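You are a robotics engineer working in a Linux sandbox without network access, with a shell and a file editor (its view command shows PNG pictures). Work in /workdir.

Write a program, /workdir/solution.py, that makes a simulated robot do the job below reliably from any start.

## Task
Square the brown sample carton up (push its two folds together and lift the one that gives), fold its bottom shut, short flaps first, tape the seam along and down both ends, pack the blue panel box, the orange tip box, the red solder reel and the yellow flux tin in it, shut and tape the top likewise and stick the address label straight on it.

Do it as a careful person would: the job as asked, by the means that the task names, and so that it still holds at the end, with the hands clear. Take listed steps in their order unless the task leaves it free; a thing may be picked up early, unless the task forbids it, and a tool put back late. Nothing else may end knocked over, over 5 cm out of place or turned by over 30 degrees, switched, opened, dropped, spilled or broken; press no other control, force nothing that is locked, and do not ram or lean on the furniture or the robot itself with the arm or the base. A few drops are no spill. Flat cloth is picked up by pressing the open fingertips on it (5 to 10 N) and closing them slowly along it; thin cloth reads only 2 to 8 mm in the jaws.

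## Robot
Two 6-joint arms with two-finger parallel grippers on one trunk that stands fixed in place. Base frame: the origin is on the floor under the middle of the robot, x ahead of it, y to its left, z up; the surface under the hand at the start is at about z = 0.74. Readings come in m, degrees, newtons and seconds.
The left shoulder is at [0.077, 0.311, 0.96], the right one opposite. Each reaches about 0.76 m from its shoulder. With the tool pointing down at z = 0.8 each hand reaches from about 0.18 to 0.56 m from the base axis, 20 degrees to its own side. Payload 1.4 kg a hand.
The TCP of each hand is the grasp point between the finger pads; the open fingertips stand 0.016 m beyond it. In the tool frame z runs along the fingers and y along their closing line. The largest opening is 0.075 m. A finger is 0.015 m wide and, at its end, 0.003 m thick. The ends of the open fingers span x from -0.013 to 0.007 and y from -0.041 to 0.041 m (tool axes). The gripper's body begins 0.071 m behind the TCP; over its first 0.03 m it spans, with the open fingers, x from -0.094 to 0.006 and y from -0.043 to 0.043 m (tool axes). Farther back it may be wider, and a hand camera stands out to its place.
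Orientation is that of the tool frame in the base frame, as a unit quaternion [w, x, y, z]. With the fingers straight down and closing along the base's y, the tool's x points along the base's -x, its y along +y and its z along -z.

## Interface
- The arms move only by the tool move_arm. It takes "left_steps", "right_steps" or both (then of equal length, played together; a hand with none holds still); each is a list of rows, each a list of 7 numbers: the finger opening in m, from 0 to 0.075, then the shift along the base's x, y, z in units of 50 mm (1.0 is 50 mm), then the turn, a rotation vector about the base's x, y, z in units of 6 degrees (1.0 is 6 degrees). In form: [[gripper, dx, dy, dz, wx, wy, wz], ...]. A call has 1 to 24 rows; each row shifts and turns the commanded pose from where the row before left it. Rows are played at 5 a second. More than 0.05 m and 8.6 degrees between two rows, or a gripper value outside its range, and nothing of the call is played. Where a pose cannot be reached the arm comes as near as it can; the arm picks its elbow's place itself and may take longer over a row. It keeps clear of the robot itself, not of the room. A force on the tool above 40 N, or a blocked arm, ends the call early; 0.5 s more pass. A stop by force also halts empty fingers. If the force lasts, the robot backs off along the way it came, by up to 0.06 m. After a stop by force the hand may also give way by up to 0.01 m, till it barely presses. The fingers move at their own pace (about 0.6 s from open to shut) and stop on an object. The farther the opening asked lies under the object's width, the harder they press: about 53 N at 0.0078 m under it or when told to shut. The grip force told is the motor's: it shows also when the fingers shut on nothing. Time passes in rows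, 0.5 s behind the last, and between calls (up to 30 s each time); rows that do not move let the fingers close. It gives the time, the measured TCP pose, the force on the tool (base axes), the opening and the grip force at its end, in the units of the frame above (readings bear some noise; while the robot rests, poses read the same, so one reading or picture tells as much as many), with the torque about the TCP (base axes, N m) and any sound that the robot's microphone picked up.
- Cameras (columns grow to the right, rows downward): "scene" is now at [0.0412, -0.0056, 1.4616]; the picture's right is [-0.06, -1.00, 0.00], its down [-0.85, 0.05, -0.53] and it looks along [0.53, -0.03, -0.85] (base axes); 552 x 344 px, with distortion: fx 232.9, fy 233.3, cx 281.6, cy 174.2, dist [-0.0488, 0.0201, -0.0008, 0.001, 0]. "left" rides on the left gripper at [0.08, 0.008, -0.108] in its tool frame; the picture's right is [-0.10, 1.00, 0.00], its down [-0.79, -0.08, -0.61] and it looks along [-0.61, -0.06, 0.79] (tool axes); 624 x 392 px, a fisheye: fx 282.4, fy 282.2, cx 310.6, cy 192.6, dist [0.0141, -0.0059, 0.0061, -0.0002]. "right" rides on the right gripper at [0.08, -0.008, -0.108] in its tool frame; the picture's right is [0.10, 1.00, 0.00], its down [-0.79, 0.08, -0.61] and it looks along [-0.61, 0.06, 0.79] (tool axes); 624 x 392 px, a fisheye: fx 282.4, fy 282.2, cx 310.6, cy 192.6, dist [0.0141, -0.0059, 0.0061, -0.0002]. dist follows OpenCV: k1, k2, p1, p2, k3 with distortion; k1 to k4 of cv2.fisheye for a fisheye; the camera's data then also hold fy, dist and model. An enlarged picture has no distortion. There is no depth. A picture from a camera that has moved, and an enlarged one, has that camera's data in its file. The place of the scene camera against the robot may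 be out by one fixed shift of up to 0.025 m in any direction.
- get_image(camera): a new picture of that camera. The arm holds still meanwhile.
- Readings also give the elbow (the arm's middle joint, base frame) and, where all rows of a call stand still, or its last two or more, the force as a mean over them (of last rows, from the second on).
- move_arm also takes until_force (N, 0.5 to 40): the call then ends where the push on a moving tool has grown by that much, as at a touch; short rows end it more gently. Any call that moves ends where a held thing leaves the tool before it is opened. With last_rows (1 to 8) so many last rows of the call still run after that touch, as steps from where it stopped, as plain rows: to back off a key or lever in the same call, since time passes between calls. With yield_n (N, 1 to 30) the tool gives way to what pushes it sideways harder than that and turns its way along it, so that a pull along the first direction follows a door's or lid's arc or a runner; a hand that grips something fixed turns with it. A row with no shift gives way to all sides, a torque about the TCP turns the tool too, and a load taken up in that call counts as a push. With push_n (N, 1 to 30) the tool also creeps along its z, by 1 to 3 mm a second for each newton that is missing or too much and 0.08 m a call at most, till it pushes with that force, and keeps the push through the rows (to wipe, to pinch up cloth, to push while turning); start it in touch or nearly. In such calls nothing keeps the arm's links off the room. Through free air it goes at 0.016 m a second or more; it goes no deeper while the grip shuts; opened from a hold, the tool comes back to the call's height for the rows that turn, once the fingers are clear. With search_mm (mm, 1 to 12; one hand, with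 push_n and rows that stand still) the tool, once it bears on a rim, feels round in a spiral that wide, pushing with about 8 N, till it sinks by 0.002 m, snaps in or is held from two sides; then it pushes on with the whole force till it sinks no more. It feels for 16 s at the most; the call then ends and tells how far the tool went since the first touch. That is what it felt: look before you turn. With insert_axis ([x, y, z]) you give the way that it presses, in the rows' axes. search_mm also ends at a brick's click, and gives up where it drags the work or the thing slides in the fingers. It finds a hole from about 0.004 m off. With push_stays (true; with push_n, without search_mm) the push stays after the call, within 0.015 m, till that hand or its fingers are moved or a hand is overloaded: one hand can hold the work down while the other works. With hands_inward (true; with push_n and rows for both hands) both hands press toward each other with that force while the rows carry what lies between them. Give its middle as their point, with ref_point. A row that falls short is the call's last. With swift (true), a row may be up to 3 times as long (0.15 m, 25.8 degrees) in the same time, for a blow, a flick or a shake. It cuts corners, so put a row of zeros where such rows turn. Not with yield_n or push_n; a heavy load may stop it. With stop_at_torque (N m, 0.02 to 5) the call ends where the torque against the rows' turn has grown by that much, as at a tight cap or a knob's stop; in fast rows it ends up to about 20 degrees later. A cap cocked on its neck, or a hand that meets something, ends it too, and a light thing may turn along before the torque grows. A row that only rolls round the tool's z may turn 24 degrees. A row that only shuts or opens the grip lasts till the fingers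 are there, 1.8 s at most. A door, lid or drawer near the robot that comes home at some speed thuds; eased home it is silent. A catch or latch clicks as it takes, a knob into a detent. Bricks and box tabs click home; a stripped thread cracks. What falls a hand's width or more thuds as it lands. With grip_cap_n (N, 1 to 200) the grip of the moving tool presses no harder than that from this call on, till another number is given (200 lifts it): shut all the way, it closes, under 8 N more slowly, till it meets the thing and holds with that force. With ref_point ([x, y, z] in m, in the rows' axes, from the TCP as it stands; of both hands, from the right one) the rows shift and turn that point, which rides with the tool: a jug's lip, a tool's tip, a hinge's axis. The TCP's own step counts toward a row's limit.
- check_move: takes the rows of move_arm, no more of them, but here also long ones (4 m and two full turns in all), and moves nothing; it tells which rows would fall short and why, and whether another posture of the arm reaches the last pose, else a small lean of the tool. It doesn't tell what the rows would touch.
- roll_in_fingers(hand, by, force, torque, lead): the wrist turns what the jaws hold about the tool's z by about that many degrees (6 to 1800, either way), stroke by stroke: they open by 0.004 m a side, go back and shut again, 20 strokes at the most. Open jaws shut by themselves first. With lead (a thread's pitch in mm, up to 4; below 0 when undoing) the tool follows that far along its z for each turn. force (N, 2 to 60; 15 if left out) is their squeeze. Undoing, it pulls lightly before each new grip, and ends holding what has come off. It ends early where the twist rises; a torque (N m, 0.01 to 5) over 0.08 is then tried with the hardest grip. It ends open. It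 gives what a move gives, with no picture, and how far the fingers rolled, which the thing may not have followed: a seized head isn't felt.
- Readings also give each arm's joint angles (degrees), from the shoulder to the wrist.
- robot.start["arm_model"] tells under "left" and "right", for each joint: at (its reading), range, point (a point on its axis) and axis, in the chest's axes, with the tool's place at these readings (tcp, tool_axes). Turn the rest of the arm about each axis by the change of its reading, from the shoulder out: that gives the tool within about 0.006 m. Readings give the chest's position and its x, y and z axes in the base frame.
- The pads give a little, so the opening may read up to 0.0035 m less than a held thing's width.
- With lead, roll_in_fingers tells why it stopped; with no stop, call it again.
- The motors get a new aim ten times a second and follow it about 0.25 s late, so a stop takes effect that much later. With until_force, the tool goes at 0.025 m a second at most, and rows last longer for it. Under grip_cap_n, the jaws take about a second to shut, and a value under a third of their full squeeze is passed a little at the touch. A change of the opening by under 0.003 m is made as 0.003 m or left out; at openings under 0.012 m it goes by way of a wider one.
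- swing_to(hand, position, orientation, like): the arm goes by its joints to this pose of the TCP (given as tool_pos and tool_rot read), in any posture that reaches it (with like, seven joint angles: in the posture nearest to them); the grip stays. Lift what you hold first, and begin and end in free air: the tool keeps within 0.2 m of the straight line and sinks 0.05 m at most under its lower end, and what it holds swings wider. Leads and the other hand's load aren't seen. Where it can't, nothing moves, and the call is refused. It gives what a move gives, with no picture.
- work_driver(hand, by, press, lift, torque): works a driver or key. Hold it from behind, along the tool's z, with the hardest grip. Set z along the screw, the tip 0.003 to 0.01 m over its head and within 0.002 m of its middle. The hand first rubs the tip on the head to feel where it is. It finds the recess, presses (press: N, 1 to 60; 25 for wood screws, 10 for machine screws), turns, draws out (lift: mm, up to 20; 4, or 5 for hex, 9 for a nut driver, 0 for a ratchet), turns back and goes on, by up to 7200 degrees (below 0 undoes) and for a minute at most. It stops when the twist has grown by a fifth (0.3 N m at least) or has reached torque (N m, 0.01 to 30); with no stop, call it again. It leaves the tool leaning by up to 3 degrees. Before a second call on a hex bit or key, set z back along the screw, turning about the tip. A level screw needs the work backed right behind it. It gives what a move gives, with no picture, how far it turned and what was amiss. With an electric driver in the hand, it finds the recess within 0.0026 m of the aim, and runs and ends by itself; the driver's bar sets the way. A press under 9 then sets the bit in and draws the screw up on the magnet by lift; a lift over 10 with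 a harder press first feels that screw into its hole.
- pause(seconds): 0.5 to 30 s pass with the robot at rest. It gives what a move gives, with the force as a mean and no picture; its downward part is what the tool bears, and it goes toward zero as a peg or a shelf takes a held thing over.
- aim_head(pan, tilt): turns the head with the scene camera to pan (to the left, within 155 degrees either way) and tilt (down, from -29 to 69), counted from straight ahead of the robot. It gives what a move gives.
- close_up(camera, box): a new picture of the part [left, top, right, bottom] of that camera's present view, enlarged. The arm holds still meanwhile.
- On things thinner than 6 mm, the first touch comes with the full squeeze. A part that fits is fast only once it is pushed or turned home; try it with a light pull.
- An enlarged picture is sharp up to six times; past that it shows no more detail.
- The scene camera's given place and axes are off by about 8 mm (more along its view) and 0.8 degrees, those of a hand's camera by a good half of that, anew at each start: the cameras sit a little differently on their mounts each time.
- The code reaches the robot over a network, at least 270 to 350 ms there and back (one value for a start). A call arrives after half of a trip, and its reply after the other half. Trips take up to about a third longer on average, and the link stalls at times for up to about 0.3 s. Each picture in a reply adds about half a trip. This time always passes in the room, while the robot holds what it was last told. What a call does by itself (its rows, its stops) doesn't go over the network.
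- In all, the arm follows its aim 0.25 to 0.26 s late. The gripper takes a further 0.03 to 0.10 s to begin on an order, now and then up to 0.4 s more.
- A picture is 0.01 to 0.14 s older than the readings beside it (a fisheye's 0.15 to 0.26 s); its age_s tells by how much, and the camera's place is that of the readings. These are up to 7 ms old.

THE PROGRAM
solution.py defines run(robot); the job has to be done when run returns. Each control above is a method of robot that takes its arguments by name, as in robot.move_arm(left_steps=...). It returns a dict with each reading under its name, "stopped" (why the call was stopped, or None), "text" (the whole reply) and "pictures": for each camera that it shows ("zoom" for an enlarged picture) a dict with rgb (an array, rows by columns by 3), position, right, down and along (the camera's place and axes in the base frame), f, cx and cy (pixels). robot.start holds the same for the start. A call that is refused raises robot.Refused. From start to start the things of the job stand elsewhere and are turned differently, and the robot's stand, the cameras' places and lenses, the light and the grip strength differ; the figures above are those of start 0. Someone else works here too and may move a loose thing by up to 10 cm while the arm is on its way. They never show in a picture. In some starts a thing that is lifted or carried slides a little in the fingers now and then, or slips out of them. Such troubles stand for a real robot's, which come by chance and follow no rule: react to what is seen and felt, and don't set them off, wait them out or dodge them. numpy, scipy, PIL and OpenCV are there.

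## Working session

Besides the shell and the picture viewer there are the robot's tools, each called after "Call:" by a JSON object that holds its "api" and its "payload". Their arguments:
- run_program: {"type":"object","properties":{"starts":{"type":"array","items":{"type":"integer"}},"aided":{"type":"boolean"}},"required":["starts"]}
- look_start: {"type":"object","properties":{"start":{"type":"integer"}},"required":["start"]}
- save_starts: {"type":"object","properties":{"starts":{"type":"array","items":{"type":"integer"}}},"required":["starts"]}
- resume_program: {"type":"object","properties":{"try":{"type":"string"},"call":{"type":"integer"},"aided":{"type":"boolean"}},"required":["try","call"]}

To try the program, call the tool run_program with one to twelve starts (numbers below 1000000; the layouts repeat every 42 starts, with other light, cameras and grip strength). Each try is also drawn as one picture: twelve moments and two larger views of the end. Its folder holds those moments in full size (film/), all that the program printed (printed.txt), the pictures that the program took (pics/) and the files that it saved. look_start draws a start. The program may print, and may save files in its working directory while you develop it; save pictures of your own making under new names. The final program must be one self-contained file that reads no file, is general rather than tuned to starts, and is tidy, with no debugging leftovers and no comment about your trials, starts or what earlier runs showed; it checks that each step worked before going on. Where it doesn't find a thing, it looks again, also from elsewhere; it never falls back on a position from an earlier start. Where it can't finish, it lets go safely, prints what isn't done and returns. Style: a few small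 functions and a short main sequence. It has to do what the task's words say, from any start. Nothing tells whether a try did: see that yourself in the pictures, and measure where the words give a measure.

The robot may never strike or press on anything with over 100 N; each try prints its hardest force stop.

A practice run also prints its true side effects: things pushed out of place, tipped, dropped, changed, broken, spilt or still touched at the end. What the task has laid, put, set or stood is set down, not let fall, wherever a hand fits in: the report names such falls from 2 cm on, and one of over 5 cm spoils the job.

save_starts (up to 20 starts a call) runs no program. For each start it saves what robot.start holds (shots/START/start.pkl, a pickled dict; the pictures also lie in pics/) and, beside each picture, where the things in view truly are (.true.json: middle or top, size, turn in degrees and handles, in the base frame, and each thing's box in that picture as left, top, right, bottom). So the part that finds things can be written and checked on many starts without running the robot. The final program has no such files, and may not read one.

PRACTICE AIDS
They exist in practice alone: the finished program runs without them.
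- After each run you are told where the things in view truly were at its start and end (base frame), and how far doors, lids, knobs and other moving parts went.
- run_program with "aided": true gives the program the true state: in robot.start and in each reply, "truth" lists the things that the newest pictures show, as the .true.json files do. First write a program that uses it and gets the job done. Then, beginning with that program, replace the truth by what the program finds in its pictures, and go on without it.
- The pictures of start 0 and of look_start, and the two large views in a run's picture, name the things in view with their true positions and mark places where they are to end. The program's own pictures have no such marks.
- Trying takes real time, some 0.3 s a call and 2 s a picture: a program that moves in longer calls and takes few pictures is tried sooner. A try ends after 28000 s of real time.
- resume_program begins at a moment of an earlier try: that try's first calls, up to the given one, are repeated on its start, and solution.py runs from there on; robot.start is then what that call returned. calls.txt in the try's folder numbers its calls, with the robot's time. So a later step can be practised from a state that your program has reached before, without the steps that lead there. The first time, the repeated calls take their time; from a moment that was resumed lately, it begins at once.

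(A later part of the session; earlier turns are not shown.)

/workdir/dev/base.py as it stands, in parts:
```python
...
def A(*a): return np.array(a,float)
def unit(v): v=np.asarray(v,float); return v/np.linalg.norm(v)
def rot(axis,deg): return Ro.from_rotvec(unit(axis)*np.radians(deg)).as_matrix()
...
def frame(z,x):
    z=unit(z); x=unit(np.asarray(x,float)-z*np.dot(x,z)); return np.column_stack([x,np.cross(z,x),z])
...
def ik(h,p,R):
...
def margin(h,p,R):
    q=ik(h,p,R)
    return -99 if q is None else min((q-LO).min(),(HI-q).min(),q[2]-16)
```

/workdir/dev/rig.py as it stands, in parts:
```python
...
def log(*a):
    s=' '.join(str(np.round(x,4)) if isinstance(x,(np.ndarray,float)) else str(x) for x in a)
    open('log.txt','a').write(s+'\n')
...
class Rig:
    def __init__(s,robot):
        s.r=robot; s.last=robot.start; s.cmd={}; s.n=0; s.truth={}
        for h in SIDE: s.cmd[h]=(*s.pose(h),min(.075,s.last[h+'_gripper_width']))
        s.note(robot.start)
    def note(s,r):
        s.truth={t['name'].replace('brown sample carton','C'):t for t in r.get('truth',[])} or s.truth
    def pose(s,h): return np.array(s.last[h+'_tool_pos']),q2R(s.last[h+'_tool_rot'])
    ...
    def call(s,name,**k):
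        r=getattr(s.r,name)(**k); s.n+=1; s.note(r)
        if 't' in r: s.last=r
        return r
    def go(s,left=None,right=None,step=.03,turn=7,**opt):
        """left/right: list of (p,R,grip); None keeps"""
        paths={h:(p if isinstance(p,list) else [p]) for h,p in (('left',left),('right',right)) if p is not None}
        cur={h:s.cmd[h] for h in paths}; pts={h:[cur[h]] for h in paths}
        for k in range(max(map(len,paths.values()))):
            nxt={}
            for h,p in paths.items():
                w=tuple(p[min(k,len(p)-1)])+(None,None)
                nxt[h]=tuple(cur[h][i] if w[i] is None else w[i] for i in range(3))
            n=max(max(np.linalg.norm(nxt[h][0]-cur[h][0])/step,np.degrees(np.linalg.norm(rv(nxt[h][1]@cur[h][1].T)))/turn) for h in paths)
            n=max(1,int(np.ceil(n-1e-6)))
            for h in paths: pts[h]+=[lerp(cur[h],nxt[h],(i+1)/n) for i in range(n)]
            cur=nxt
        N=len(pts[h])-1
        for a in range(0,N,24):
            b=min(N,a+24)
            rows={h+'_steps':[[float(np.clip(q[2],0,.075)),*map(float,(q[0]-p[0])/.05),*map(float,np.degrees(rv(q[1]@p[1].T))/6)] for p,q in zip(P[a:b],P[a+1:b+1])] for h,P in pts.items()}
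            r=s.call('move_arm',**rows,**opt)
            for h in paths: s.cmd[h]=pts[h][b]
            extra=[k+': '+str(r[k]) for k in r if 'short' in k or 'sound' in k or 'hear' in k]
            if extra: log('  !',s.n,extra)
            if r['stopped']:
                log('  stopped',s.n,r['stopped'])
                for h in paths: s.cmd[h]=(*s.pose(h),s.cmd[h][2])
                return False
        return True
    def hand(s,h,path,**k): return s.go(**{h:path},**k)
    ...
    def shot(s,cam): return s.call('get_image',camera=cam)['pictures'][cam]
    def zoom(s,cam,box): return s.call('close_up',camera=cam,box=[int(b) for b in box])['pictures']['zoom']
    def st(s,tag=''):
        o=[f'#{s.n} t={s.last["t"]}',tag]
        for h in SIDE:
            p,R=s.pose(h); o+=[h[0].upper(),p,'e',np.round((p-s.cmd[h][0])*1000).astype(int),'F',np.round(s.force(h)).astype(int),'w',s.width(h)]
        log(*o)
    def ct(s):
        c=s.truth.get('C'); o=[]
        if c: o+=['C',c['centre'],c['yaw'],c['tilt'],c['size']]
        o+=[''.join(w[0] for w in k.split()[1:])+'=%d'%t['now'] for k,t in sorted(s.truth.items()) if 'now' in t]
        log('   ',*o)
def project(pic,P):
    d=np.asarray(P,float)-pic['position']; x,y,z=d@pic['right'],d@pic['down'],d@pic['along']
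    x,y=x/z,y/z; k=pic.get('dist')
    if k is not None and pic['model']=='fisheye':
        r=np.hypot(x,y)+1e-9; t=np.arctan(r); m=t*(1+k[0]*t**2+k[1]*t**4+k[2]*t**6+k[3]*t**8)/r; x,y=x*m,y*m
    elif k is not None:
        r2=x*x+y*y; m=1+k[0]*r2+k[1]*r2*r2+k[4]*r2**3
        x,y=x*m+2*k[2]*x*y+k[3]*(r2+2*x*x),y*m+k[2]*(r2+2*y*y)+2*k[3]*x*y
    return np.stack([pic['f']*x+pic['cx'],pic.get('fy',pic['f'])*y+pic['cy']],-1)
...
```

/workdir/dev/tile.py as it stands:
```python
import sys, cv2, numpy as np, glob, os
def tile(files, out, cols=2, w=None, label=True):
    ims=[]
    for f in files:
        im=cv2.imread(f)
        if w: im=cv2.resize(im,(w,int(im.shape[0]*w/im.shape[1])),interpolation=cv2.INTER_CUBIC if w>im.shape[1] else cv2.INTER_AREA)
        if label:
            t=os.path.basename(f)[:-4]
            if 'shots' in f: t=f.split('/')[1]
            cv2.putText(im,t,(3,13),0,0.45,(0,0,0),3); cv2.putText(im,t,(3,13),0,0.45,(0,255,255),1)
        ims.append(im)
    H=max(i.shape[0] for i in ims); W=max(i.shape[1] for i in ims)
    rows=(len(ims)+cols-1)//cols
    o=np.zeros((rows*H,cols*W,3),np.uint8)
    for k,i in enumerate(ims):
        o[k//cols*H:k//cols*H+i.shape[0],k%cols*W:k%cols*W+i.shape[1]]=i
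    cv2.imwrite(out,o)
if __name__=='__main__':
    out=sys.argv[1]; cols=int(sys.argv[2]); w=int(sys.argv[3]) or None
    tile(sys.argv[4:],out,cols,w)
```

Call:
{"api": "run_program", "payload": {"starts": [0]}}

```text
start 0: the program ran to its end; ended at 19 s after 16 calls; force stops 0; side effects: none; picture: runs/004_start0/film.png
truly, at the start (base frame, m): brown sample carton middle [0.383, 0.045, 0.742], turned -84.0 degrees; blue panel box middle [0.605, 0.133, 0.759], turned -42.0 degrees; brown sample carton inside top [0.341, 0.041, 0.818], turned -84.0 degrees; orange tip box middle [0.675, -0.425, 0.752], turned 100.0 degrees; red solder reel middle [0.546, 0.259, 0.756], turned 84.0 degrees; yellow flux tin middle [0.498, -0.507, 0.755], turned 174.0 degrees; address label middle [0.324, 0.3, 0.815], turned -103.0 degrees; label feeder middle [0.356, 0.293, 0.777], turned -103.0 degrees; red tape gun middle [0.419, -0.306, 0.769], turned 10.0 degrees; brown sample carton right bottom flap middle [0.32, -0.148, 0.744], turned to -0.0 degrees (shut 90.0, open 0.0); brown sample carton back bottom flap middle [0.313, -0.113, 0.751], turned to 0.0 degrees (shut 90.0, open 0.0); brown sample carton right wall middle [0.402, -0.139, 0.744], turned to 2.0 degrees (shut 90.0, open 0.0)
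truly, at the end (base frame, m): brown sample carton middle [0.383, 0.045, 0.742], turned -84.0 degrees; blue panel box middle [0.605, 0.133, 0.759], turned -42.0 degrees; brown sample carton inside top [0.341, 0.041, 0.818], turned -84.0 degrees; orange tip box middle [0.675, -0.425, 0.752], turned 100.0 degrees; red solder reel middle [0.546, 0.259, 0.756], turned 84.0 degrees; yellow flux tin middle [0.498, -0.507, 0.755], turned 174.0 degrees; address label middle [0.324, 0.3, 0.815], turned -103.0 degrees; red tape gun middle [0.419, -0.306, 0.769], turned 10.0 degrees; label feeder middle [0.356, 0.293, 0.777], turned -103.0 degrees; brown sample carton right top flap middle [0.484, -0.13, 0.744], turned to -0.0 degrees (shut 90.0, open 0.0); brown sample carton right wall middle [0.402, -0.139, 0.744], turned to 2.0 degrees (shut 90.0, open 0.0); brown sample carton back top flap middle [0.484, -0.095, 0.751], turned to 0.0 degrees (shut 90.0, open 0.0); brown sample carton back wall middle [0.399, -0.104, 0.751], turned to 178.0 degrees (shut 90.0, open 0.0); brown sample carton right bottom flap middle [0.32, -0.148, 0.744], turned to -0.0 degrees (shut 90.0, open 0.0); brown sample carton back bottom flap middle [0.313, -0.113, 0.751], turned to 0.0 degrees (shut 90.0, open 0.0); brown sample carton left bottom flap middle [0.297, 0.071, 0.748], turned to 0.0 degrees (shut 90.0, open 0.0)
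truly, parts that move: brown sample carton right bottom flap turns from 90 (shut) to 0 (open) degrees: -0 at the start, -0 to -0 on the way, -0 at the end; brown sample carton back bottom flap turns from 90 (shut) to 0 (open) degrees: 0 at the start, 0 to 0 on the way, 0 at the end; brown sample carton right wall turns from 90 (shut) to 0 (open) degrees: 2 at the start, 2 to 2 on the way, 2 at the end; brown sample carton back top flap turns from 90 (shut) to 0 (open) degrees: 0 at the start, 0 to 0 on the way, 0 at the end; brown sample carton back wall turns from 90 (shut) to 0 (open) degrees: 178 at the start, 178 to 178 on the way, 178 at the end; brown sample carton front top flap turns from 90 (shut) to 0 (open) degrees: 0 at the start, 0 to 0 on the way, 0 at the end; brown sample carton right top flap turns from 90 (shut) to 0 (open) degrees: -0 at the start, -0 to -0 on the way, -0 at the end; brown sample carton left bottom flap turns from 90 (shut) to 0 (open) degrees: 0 at the start, 0 to 0 on the way, 0 at the end
```

```bash
cd /workdir; cat > dev/last <<'EOF'
#!/bin/bash
ls -d /workdir/runs/* | sort | tail -${1:-1} | head -1
EOF
chmod +x dev/last; R=$(dev/last); ls $R $R/pics | tr '\n' ' '; cat $R/log.txt
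```

```text
/workdir/runs/004_start0: calls.txt film film.png log.txt pics printed.txt solution.py  /workdir/runs/004_start0/pics: 000_left.json 000_left.png 000_right.json 000_right.png 000_scene.json 000_scene.png 003_right.json 003_right.png 004_zoom.json 004_zoom.png 008_right.json 008_right.png 009_zoom.json 009_zoom.png 013_left.json 013_left.png 014_zoom.json 014_zoom.png 018_left.json 018_left.png 019_zoom.json 019_zoom.png right [ 0.4619 -0.2999  0.9352] -99
right [ 0.5383 -0.2999  0.8942] -99
right [ 0.5001 -0.3534  0.8851] 4.1211
#2 t=4.0  L [0.261  0.4631 0.9841] e [0 0 0] F [0 0 1] w 0.0751 R [ 0.4997 -0.3541  0.8876] e [ 0 -1  3] F [-3 -1  0] w 0.0751
right [ 0.5002 -0.2465  0.8851] 6.4293
#6 t=8.1  L [0.2611 0.463  0.9841] e [0 0 0] F [0 0 0] w 0.0751 R [ 0.4982 -0.3411  0.8847] e [ -2 -95   0] F [ 1  1 -1] w 0.0751
left [0.2504 0.2999 0.9095] 26.6328
#10 t=12.6  L [0.25   0.2997 0.9101] e [0 0 1] F [1 0 1] w 0.0751 R [ 0.4982 -0.341   0.8847] e [ -2 -94   0] F [1 0 0] w 0.0751
left [0.2759 0.3936 0.9252] 25.1846
#14 t=17.6  L [0.2746 0.3932 0.9231] e [-1  0 -2] F [ 0 -1 -1] w 0.0751 R [ 0.4981 -0.3409  0.8846] e [ -2 -94   0] F [0 1 0] w 0.0751
```

```bash
cd /workdir; R=$(dev/last); python3 dev/tile.py view/a.png 2 800 $R/pics/{003_right,004_zoom,008_right,009_zoom,014_zoom,019_zoom}.png
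```

```text
(no output)
```

View /workdir/view/a.png

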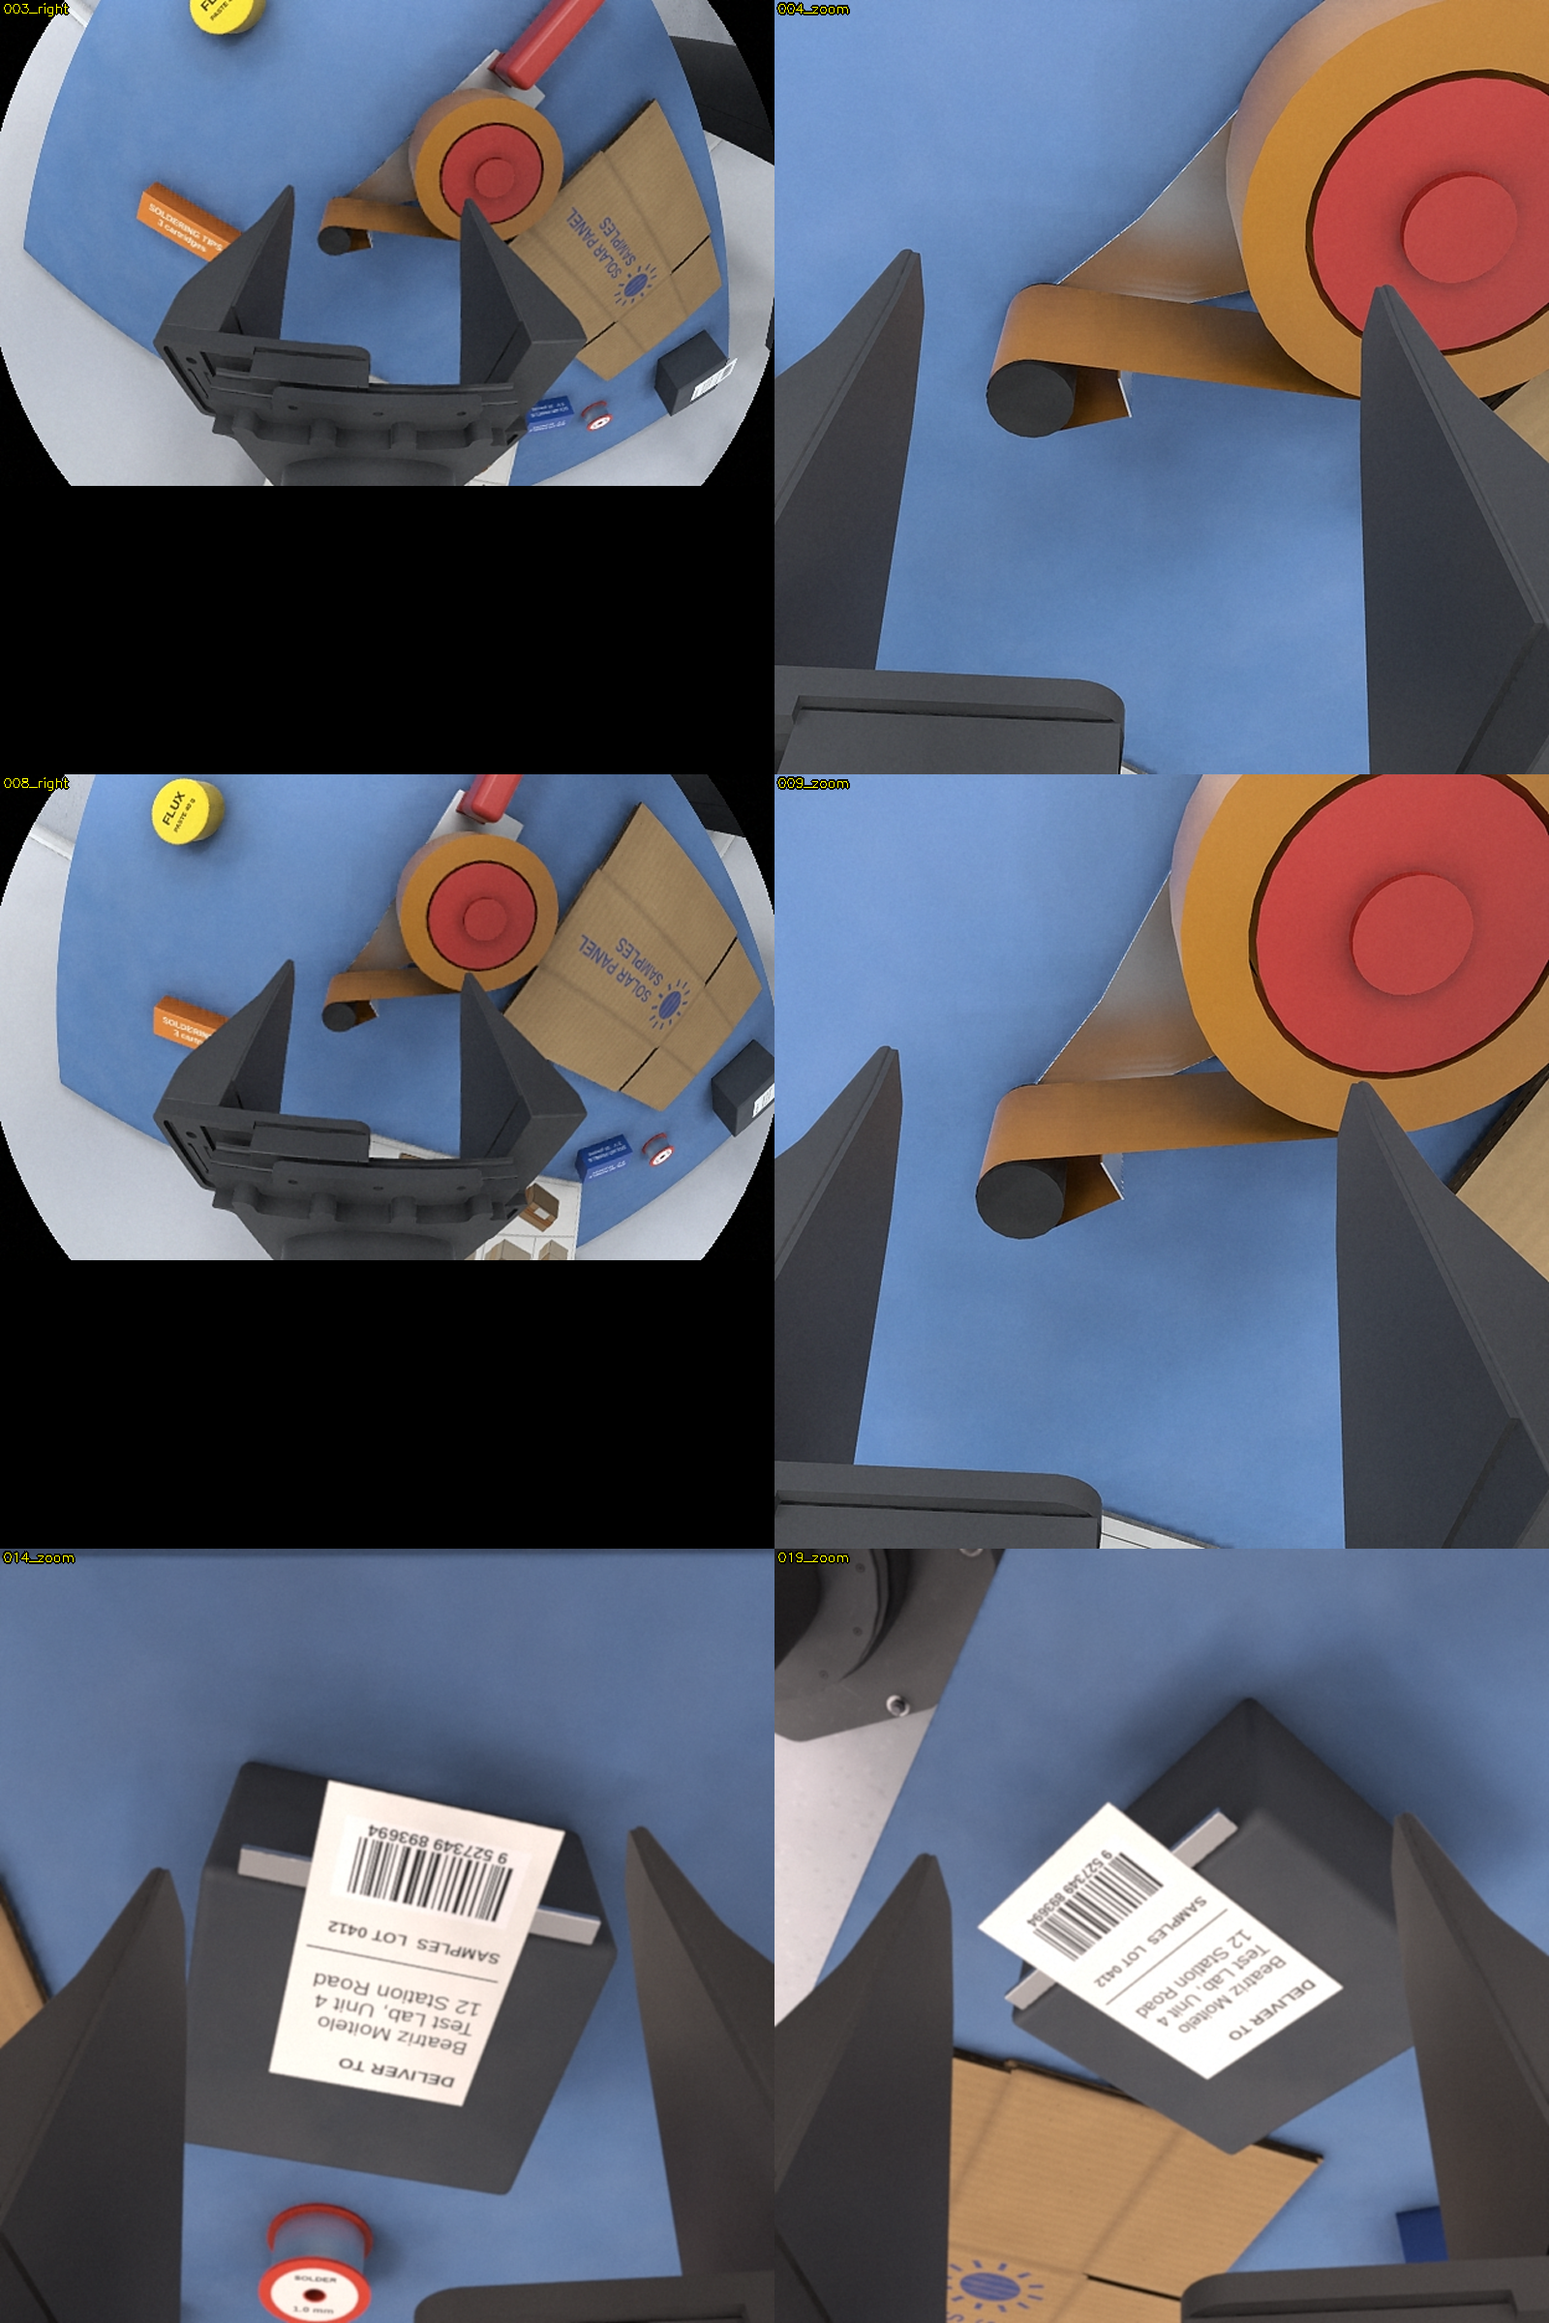

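```bash
cd /workdir; python3 - <<'EOF'
s=open('dev/rig.py').read()
s=s.replace("            if extra: log('  !',s.n,extra)\n","            if extra: log('  !',s.n,extra)\n            elif any(np.linalg.norm(s.pose(h)[0]-s.cmd[h][0])>.03 for h in paths) and not r['stopped']: log('  !!',s.n,[l for l in r['text'].split('\\n') if not l.startswith(('left_','right_','chest','head'))])\n")
s+='''
def zoom_at(g,cam,P,half):
    ref=g.scene if cam=='scene' else g.shot(cam)
    u=project(ref,P); k=ref['f']/np.linalg.norm(np.asarray(P)-ref['position'])*half
    H,W=ref['rgb'].shape[:2]
    return g.zoom(cam,[max(0,u[0]-1.6*k),max(0,u[1]-k),min(W,u[0]+1.6*k),min(H,u[1]+k)])
'''
s=s.replace("        s.note(robot.start)\n","        s.note(robot.start); s.scene=robot.start['pictures'].get('scene')\n")
open('dev/rig.py','w').write(s)
EOF
cat > dev/e2.py <<'EOF'
def run(robot):
    g=Rig(robot)
    out=[]
    p=A(.42,-.05,1.02)
    for R,w in ((frame(A(.6,.7,.35),A(-.85,0,-.53)),.075),(frame(A(.6,.7,.35),A(-.85,0,-.53)),0),(frame(A(.6,.7,.35),A(.6,0,-.8)),.075),(frame(A(.6,.7,.35),A(.6,0,-.8)),0)):
        log(margin('right',p,R),ik('right',p,R))
        g.hand('right',(p,R,w)); g.call('pause',seconds=.5); g.st()
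        pic=zoom_at(g,'scene',p-R[:,2]*.09,.13); out.append((pic,g.pose('right')))
    pickle.dump(out,open('hand.pkl','wb'))
EOF
dev/mk dev/e2.py
cat > dev/ortho.py <<'EOF'
exec(open('/workdir/dev/base.py').read()); exec(open('/workdir/dev/rig.py').read())
import json
def loadpic(f):
    d=json.load(open(f[:-4]+'.json')); d={k:(np.array(v) if k in('position','right','down','along') else v) for k,v in d.items()}; d['rgb']=cv2.imread(f)[:,:,::-1]; return d
def ortho(pic,o,ex,ey,xr,yr,res=.0004,grid=.02):
    xs=np.arange(xr[0],xr[1],res); ys=np.arange(yr[1],yr[0],-res)
    P=o+xs[None,:,None]*ex+ys[:,None,None]*ey; uv=project(pic,P).astype(np.float32)
    im=cv2.remap(np.ascontiguousarray(pic['rgb'][:,:,::-1]),uv[...,0],uv[...,1],cv2.INTER_CUBIC)
    if grid:
        g=im.copy()
        for x in np.arange(np.ceil(xr[0]/grid)*grid,xr[1],grid):
            c=int(round((x-xr[0])/res)); cv2.line(g,(c,0),(c,len(ys)),(0,255,0),1); cv2.putText(im,'%d'%round(x*1000),(c+1,10),0,.35,(0,0,255),1)
        for y in np.arange(np.ceil(yr[0]/grid)*grid,yr[1],grid):
            c=int(round((yr[1]-y)/res)); cv2.line(g,(0,c),(len(xs),c),(0,255,0),1); cv2.putText(im,'%d'%round(y*1000),(1,c-1),0,.35,(0,0,255),1)
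        im=cv2.addWeighted(im,.75,g,.25,0)
    return im
EOF
python3 - <<'EOF'
exec(open('dev/ortho.py').read())
ex=rot(Z,10)@X;ey=rot(Z,10)@Y
a=ortho(loadpic('runs/002_start0/pics/006_zoom.png'),A(.419,-.306,.794),ex,ey,(-.18,.18),(-.09,.09))
b=ortho(loadpic('runs/004_start0/pics/003_right.png'),A(.419,-.306,.794),ex,ey,(-.18,.18),(-.09,.09))
c=ortho(loadpic('runs/004_start0/pics/004_zoom.png'),A(.419,-.306,.794),ex,ey,(0,.18),(-.045,.045),.0002,.01)
d=ortho(loadpic('runs/004_start0/pics/003_right.png'),A(.419,-.306,.742),ex,ey,(-.18,.18),(-.09,.09))
cv2.imwrite('view/a.png',np.vstack([np.hstack([a,b]),np.hstack([c[:450,:900],d])]))
EOF
```

```text
10:17:10
```

Call:
{"api": "run_program", "payload": {"starts": [0]}}

```text
start 0: the program ran to its end; ended at 18 s after 12 calls; force stops 0; side effects: none; picture: runs/005_start0/film.png
truly, at the start (base frame, m): brown sample carton middle [0.383, 0.045, 0.742], turned -84.0 degrees; blue panel box middle [0.605, 0.133, 0.759], turned -42.0 degrees; brown sample carton inside top [0.341, 0.041, 0.818], turned -84.0 degrees; orange tip box middle [0.675, -0.425, 0.752], turned 100.0 degrees; red solder reel middle [0.546, 0.259, 0.756], turned 84.0 degrees; yellow flux tin middle [0.498, -0.507, 0.755], turned 174.0 degrees; address label middle [0.324, 0.3, 0.815], turned -103.0 degrees; label feeder middle [0.356, 0.293, 0.777], turned -103.0 degrees; red tape gun middle [0.419, -0.306, 0.769], turned 10.0 degrees; brown sample carton right bottom flap middle [0.32, -0.148, 0.744], turned to -0.0 degrees (shut 90.0, open 0.0); brown sample carton back bottom flap middle [0.313, -0.113, 0.751], turned to 0.0 degrees (shut 90.0, open 0.0); brown sample carton right wall middle [0.402, -0.139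, 0.744], turned to 2.0 degrees (shut 90.0, open 0.0)
truly, at the end (base frame, m): brown sample carton middle [0.383, 0.045, 0.742], turned -84.0 degrees; blue panel box middle [0.605, 0.133, 0.759], turned -42.0 degrees; brown sample carton inside top [0.341, 0.041, 0.818], turned -84.0 degrees; orange tip box middle [0.675, -0.425, 0.752], turned 100.0 degrees; red solder reel middle [0.546, 0.259, 0.756], turned 84.0 degrees; yellow flux tin middle [0.498, -0.507, 0.755], turned 174.0 degrees; address label middle [0.324, 0.3, 0.815], turned -103.0 degrees; brown sample carton back wall middle [0.399, -0.104, 0.751], turned to 178.0 degrees (shut 90.0, open 0.0); brown sample carton back top flap middle [0.484, -0.095, 0.751], turned to 0.0 degrees (shut 90.0, open 0.0); brown sample carton back bottom flap middle [0.313, -0.113, 0.751], turned to 0.0 degrees (shut 90.0, open 0.0); label feeder middle [0.356, 0.293, 0.777], turned -103.0 degrees; brown sample carton front top flap middle [0.469, 0.054, 0.742], turned to 0.0 degrees (shut 90.0, open 0.0); brown sample carton left wall middle [0.379, 0.08, 0.748], turned to 2.0 degrees (shut 90.0, open 0.0); brown sample carton front bottom flap middle [0.297, 0.036, 0.742], turned to 0.0 degrees (shut 90.0, open 0.0); red tape gun middle [0.419, -0.306, 0.769], turned 10.0 degrees; brown sample carton left top flap middle [0.461, 0.088, 0.748], turned to 0.0 degrees (shut 90.0, open 0.0)
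truly, parts that move: brown sample carton right bottom flap turns from 90 (shut) to 0 (open) degrees: -0 at the start, -0 to -0 on the way, -0 at the end; brown sample carton back bottom flap turns from 90 (shut) to 0 (open) degrees: 0 at the start, 0 to 0 on the way, 0 at the end; brown sample carton right wall turns from 90 (shut) to 0 (open) degrees: 2 at the start, 2 to 2 on the way, 2 at the end; brown sample carton back wall turns from 90 (shut) to 0 (open) degrees: 178 at the start, 178 to 178 on the way, 178 at the end; brown sample carton back top flap turns from 90 (shut) to 0 (open) degrees: 0 at the start, 0 to 0 on the way, 0 at the end; brown sample carton front top flap turns from 90 (shut) to 0 (open) degrees: 0 at the start, 0 to 0 on the way, 0 at the end; brown sample carton left wall turns from 90 (shut) to 0 (open) degrees: 2 at the start, 2 to 2 on the way, 2 at the end; brown sample carton front bottom flap turns from 90 (shut) to 0 (open) degrees: 0 at the start, 0 to 0 on the way, 0 at the end
```

View /workdir/view/a.png

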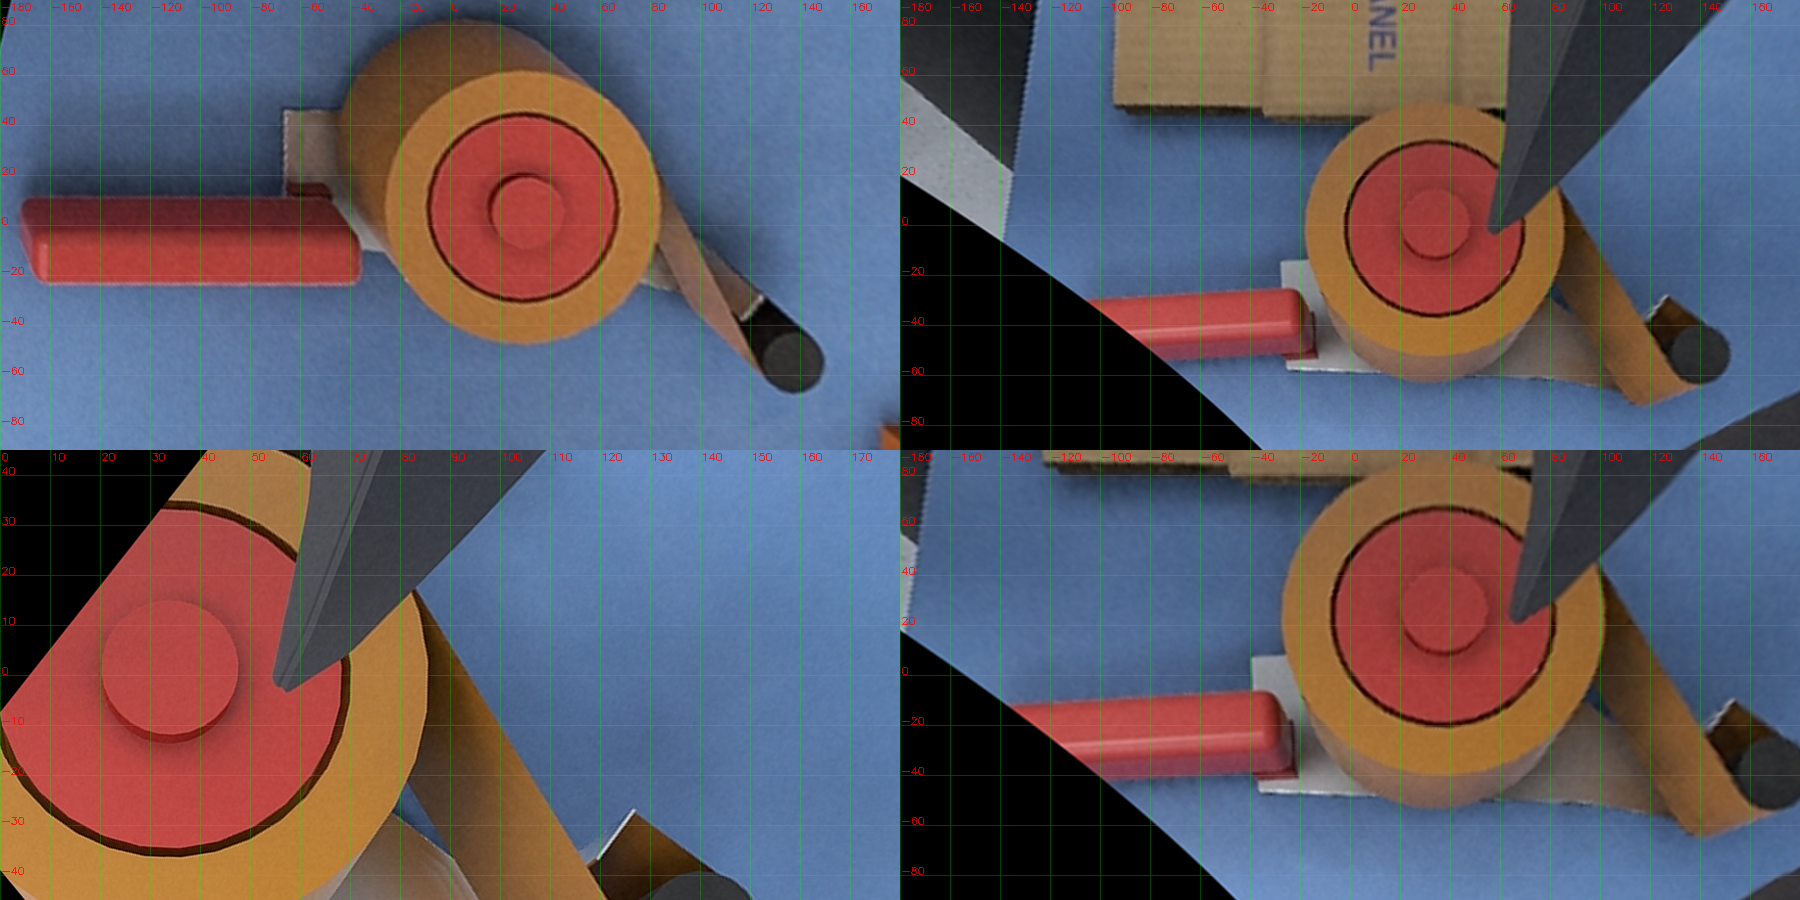

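```bash
cd /workdir; R=$(dev/last); cat $R/log.txt; python3 - <<EOF
exec(open('dev/ortho.py').read())
d=pickle.load(open('$R/hand.pkl','rb')); ims=[]
for pic,(p,R) in d:
    v=R.T@unit(p-pic['position']); print(v)
    e=R[:,0] if abs(v[1])>abs(v[0]) else R[:,1]
    ims.append(ortho(pic,p,R[:,2],e,(-.27,.05),(-.12,.12),.0004))
cv2.imwrite('view/a.png',np.vstack([np.hstack(ims[:2]),np.hstack(ims[2:])]))
EOF
```

```text
-20.756 [  19.521    30.4465  144.6648 -108.756    62.2432   76.6541]
  !! 1 ['t: 3.9', 'right hand out of reach, approached as far as the arm can: row 16 (row 16: joint 4 at its end (1 is at the shoulder); short by 0.017 m and 5.0 degrees)', "right joints allow a turn about the tool's z of: [0.0, -130.0]"]
#2 t=5.3  L [0.2611 0.463  0.9841] e [0 0 0] F [0 0 1] w 0.0751 R [ 0.4034 -0.0915  1.0173] e [-17 -42  -3] F [0 1 0] w 0.0751
-20.756 [  19.521    30.4465  144.6648 -108.756    62.2432   76.6541]
  !! 4 ['t: 7.3', "right joints allow a turn about the tool's z of: [0.0, -130.0]"]
#5 t=8.6  L [0.2611 0.463  0.9841] e [0 0 0] F [-1  0  0] w 0.0751 R [ 0.404  -0.0915  1.0166] e [-16 -41  -3] F [ 0  1 -2] w 0.0
-17.4498 [  29.8353   20.9465  152.5595 -105.4498   71.7568  -20.0092]
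  !! 7 ['t: 12.1', 'right hand out of reach, approached as far as the arm can: row 10 (row 10: joint 4 at its end (1 is at the shoulder); short by 0.002 m and 3.0 degrees)', "right joints allow a turn about the tool's z of: [10.0, -30.0]"]
#8 t=13.4  L [0.2611 0.463  0.9841] e [0 0 0] F [0 0 0] w 0.0751 R [ 0.4052 -0.0912  1.0206] e [-15 -41   1] F [1 0 0] w 0.0533
-17.4498 [  29.8353   20.9465  152.5595 -105.4498   71.7568  -20.0092]
  !! 10 ['t: 15.5', "right joints allow a turn about the tool's z of: [10.0, -30.0]"]
#11 t=16.9  L [0.2611 0.463  0.9841] e [0 0 0] F [0 0 0] w 0.0751 R [ 0.4052 -0.0913  1.0204] e [-15 -41   0] F [1 0 0] w 0.0
[-0.1598 -0.9755  0.1513]
[-0.1638 -0.9741  0.1558]
[ 0.7935 -0.5756  0.1975]
[ 0.7936 -0.5756  0.1972]
```

View /workdir/view/a.png

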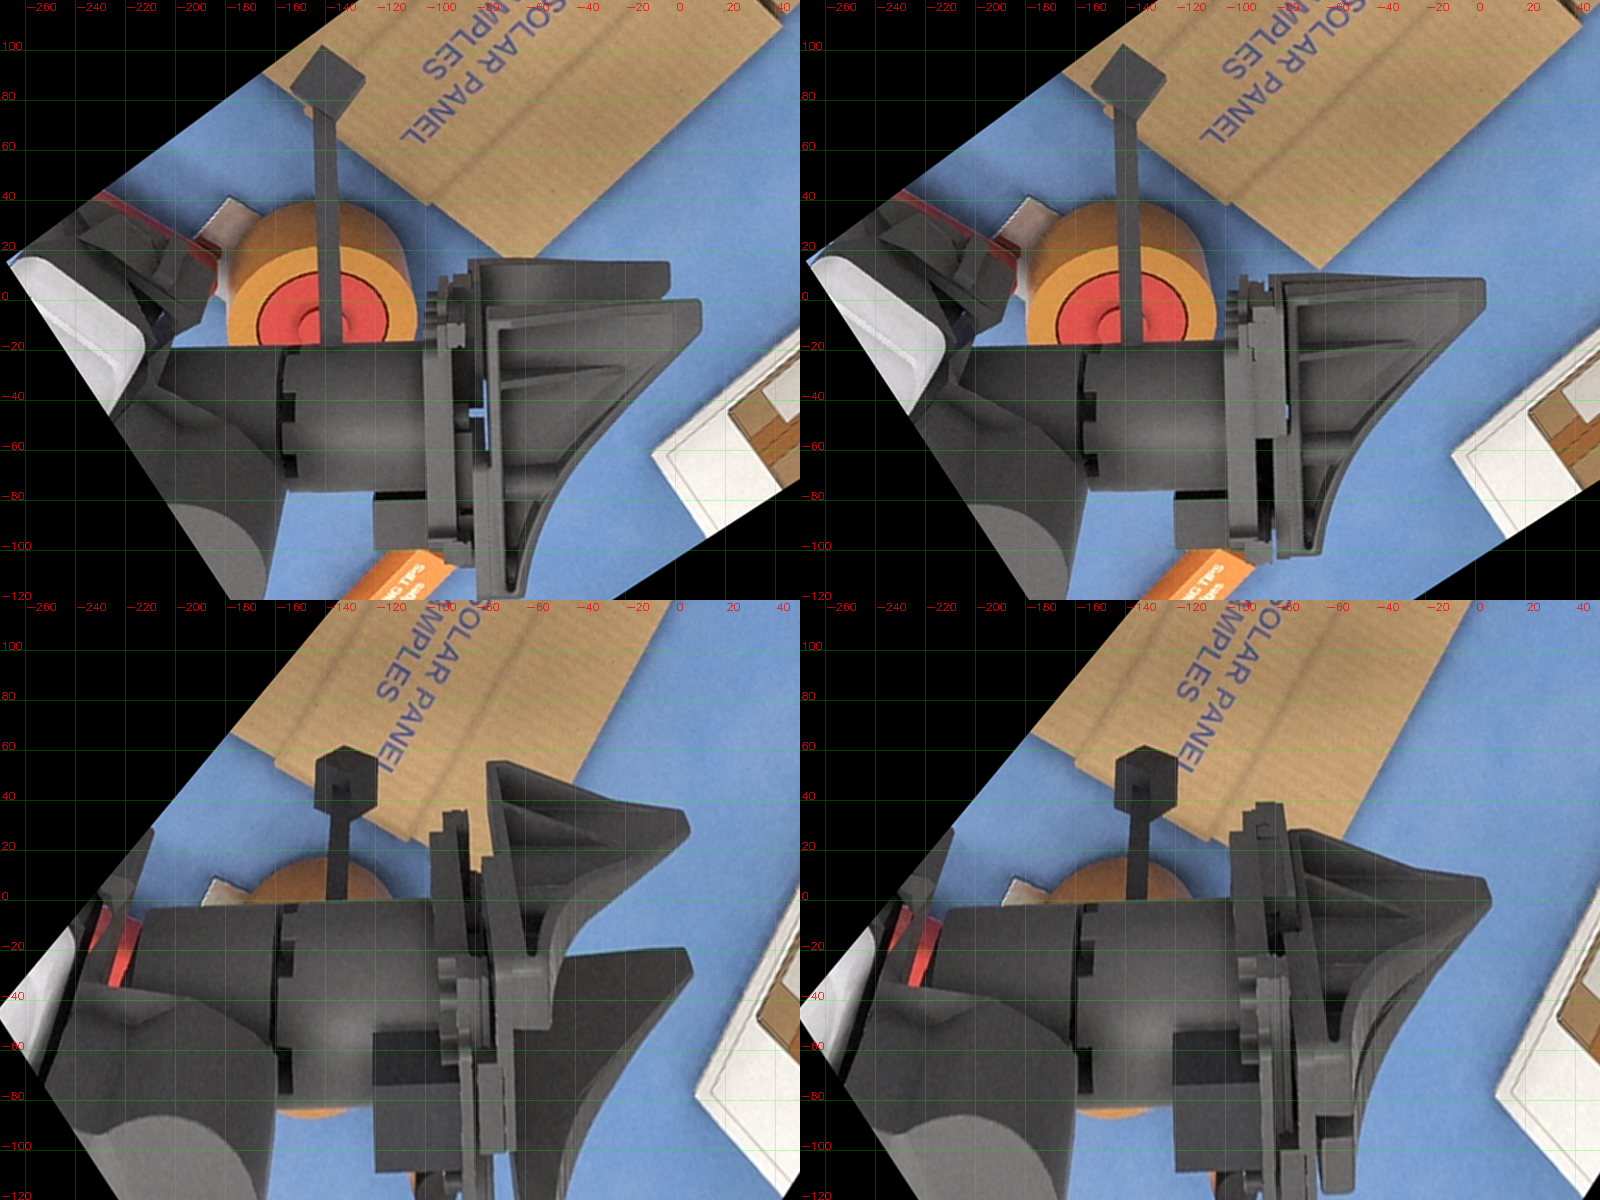

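```bash
cd /workdir; python3 - <<'EOF'
s=open('dev/rig.py').read()
a=s.index("            extra=[k+"); b=s.index("            if r['stopped']:")
s=s[:a]+'''            extra=[l for l in r['text'].split('\\n') if not l.startswith(('left_','right_','chest','head','t: ','left joints','right joints','truth'))]
            if extra: log('  !',s.n,str(extra)[:400])
            if any('out of reach' in l for l in extra) and not r['stopped']: r['stopped']='short'
'''+s[b:]
s=s.replace("                log('  stopped',s.n,r['stopped'])\n","")
s+='''
def tipat(tip,R,w=None):
    return (np.asarray(tip)-R@A(-.003,0,.016),R,w)
def peek(g,tag='',P=A(.39,0,.80),half=.19):
    pic=zoom_at(g,'scene',P,half); g.st(tag); g.ct(); return pic
'''
open('dev/rig.py','w').write(s)
EOF
cat > dev/e3.py <<'EOF'
def run(robot):
    g=Rig(robot)
    c=A(.383,.045,.74); u=rot(Z,-84)@X; v=np.cross(Z,u)
    RL=lambda t: rot(v,-t)@frame(-Z,-v)
    RR=lambda t: rot(v,t)@frame(-Z,-v)
    L=c-.122*u-.01*v; Rr=c+.275*u-.035*v
    g.go(left=[tipat(L+.16*Z,RL(15),0),tipat(L+.03*Z,RL(15),0)],right=[tipat(Rr+.16*Z,RR(20),0),tipat(Rr+.03*Z,RR(20),0)])
    peek(g,'above')
    g.go(left=tipat(L-.02*Z,RL(15)),step=.004,until_force=5); g.st('L touch')
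    g.go(right=tipat(Rr-.02*Z,RR(20)),step=.004,until_force=5); g.st('R touch')
    zl=g.pose('left')[0][2]-tipat(L,RL(15))[0][2]; zr=g.pose('right')[0][2]-tipat(Rr,RR(20))[0][2]
    log('dz',zl,zr); L=L+Z*zl; Rr=Rr+Z*zr
    peek(g,'down')
    g.go(left=tipat(L+.012*u,RL(15)),right=tipat(Rr-.018*u,RR(20)),step=.004); peek(g,'push')
    L=L+.012*u
    H=c+.11*u-.035*v+Z*(.003+zr)
    for th in (5,12,25,45):
        g.go(right=tipat(H+.135*(np.cos(np.radians(th))*u+np.sin(np.radians(th))*Z),RR(20+th/2)),step=.006); peek(g,'th%d'%th)
EOF
dev/mk dev/e3.py
cat > dev/v <<'EOF'
#!/bin/bash
# tile the last run's pictures: v cols width pattern [n-th last run]
cd /workdir; R=$(dev/last ${4:-1}); python3 dev/tile.py view/a.png $1 $2 $(ls $R/pics/*.png | grep -v /000_ | grep -E "${3:-.}")
EOF
chmod +x dev/v
```

```text
10:18:33
```

Call:
{"api": "run_program", "payload": {"starts": [0], "aided": true}}

```text
start 0: the program ran to its end; ended at 22 s after 15 calls; force stops 0; side effects: none; picture: runs/006_start0/film.png
truly, at the start (base frame, m): brown sample carton middle [0.383, 0.045, 0.742], turned -84.0 degrees; blue panel box middle [0.605, 0.133, 0.759], turned -42.0 degrees; brown sample carton inside top [0.341, 0.041, 0.818], turned -84.0 degrees; orange tip box middle [0.675, -0.425, 0.752], turned 100.0 degrees; red solder reel middle [0.546, 0.259, 0.756], turned 84.0 degrees; yellow flux tin middle [0.498, -0.507, 0.755], turned 174.0 degrees; address label middle [0.324, 0.3, 0.815], turned -103.0 degrees; label feeder middle [0.356, 0.293, 0.777], turned -103.0 degrees; red tape gun middle [0.419, -0.306, 0.769], turned 10.0 degrees; brown sample carton right bottom flap middle [0.32, -0.148, 0.744], turned to -0.0 degrees (shut 90.0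, open 0.0); brown sample carton back bottom flap middle [0.313, -0.113, 0.751], turned to 0.0 degrees (shut 90.0, open 0.0); brown sample carton right wall middle [0.402, -0.139, 0.744], turned to 2.0 degrees (shut 90.0, open 0.0)
truly, at the end (base frame, m): brown sample carton middle [0.383, 0.045, 0.742], turned -84.0 degrees; blue panel box middle [0.605, 0.133, 0.759], turned -42.0 degrees; brown sample carton inside top [0.341, 0.041, 0.818], turned -84.0 degrees; orange tip box middle [0.675, -0.425, 0.752], turned 100.0 degrees; red solder reel middle [0.546, 0.259, 0.756], turned 84.0 degrees; yellow flux tin middle [0.498, -0.507, 0.755], turned 174.0 degrees; address label middle [0.324, 0.3, 0.815], turned -103.0 degrees; brown sample carton left wall middle [0.379, 0.08, 0.748], turned to 2.0 degrees (shut 90.0, open 0.0); brown sample carton left bottom flap middle [0.297, 0.071, 0.748], turned to 0.0 degrees (shut 90.0, open 0.0); brown sample carton left top flap middle [0.461, 0.088, 0.748], turned to 0.0 degrees (shut 90.0, open 0.0); label feeder middle [0.356, 0.293, 0.777], turned -103.0 degrees; brown sample carton right wall middle [0.402, -0.139, 0.744], turned to 2.0 degrees (shut 90.0, open 0.0); brown sample carton front bottom flap middle [0.297, 0.036, 0.742], turned to 0.0 degrees (shut 90.0, open 0.0); brown sample carton right bottom flap middle [0.32, -0.148, 0.744], turned to -0.0 degrees (shut 90.0, open 0.0); brown sample carton back wall middle [0.399, -0.104, 0.751], turned to 178.0 degrees (shut 90.0, open 0.0); brown sample carton back bottom flap middle [0.313, -0.113, 0.751], turned to 0.0 degrees (shut 90.0, open 0.0)
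truly, parts that move: brown sample carton right bottom flap turns from 90 (shut) to 0 (open) degrees: -0 at the start, -0 to -0 on the way, -0 at the end; brown sample carton back bottom flap turns from 90 (shut) to 0 (open) degrees: 0 at the start, 0 to 0 on the way, 0 at the end; brown sample carton right wall turns from 90 (shut) to 0 (open) degrees: 2 at the start, 2 to 2 on the way, 2 at the end; brown sample carton left wall turns from 90 (shut) to 0 (open) degrees: 2 at the start, 2 to 2 on the way, 2 at the end; brown sample carton left bottom flap turns from 90 (shut) to 0 (open) degrees: 0 at the start, 0 to 0 on the way, 0 at the end; brown sample carton left top flap turns from 90 (shut) to 0 (open) degrees: 0 at the start, 0 to 0 on the way, 0 at the end; brown sample carton back wall turns from 90 (shut) to 0 (open) degrees: 178 at the start, 178 to 178 on the way, 178 at the end; brown sample carton front bottom flap turns from 90 (shut) to 0 (open) degrees: 0 at the start, 0 to 0 on the way, 0 at the end
```

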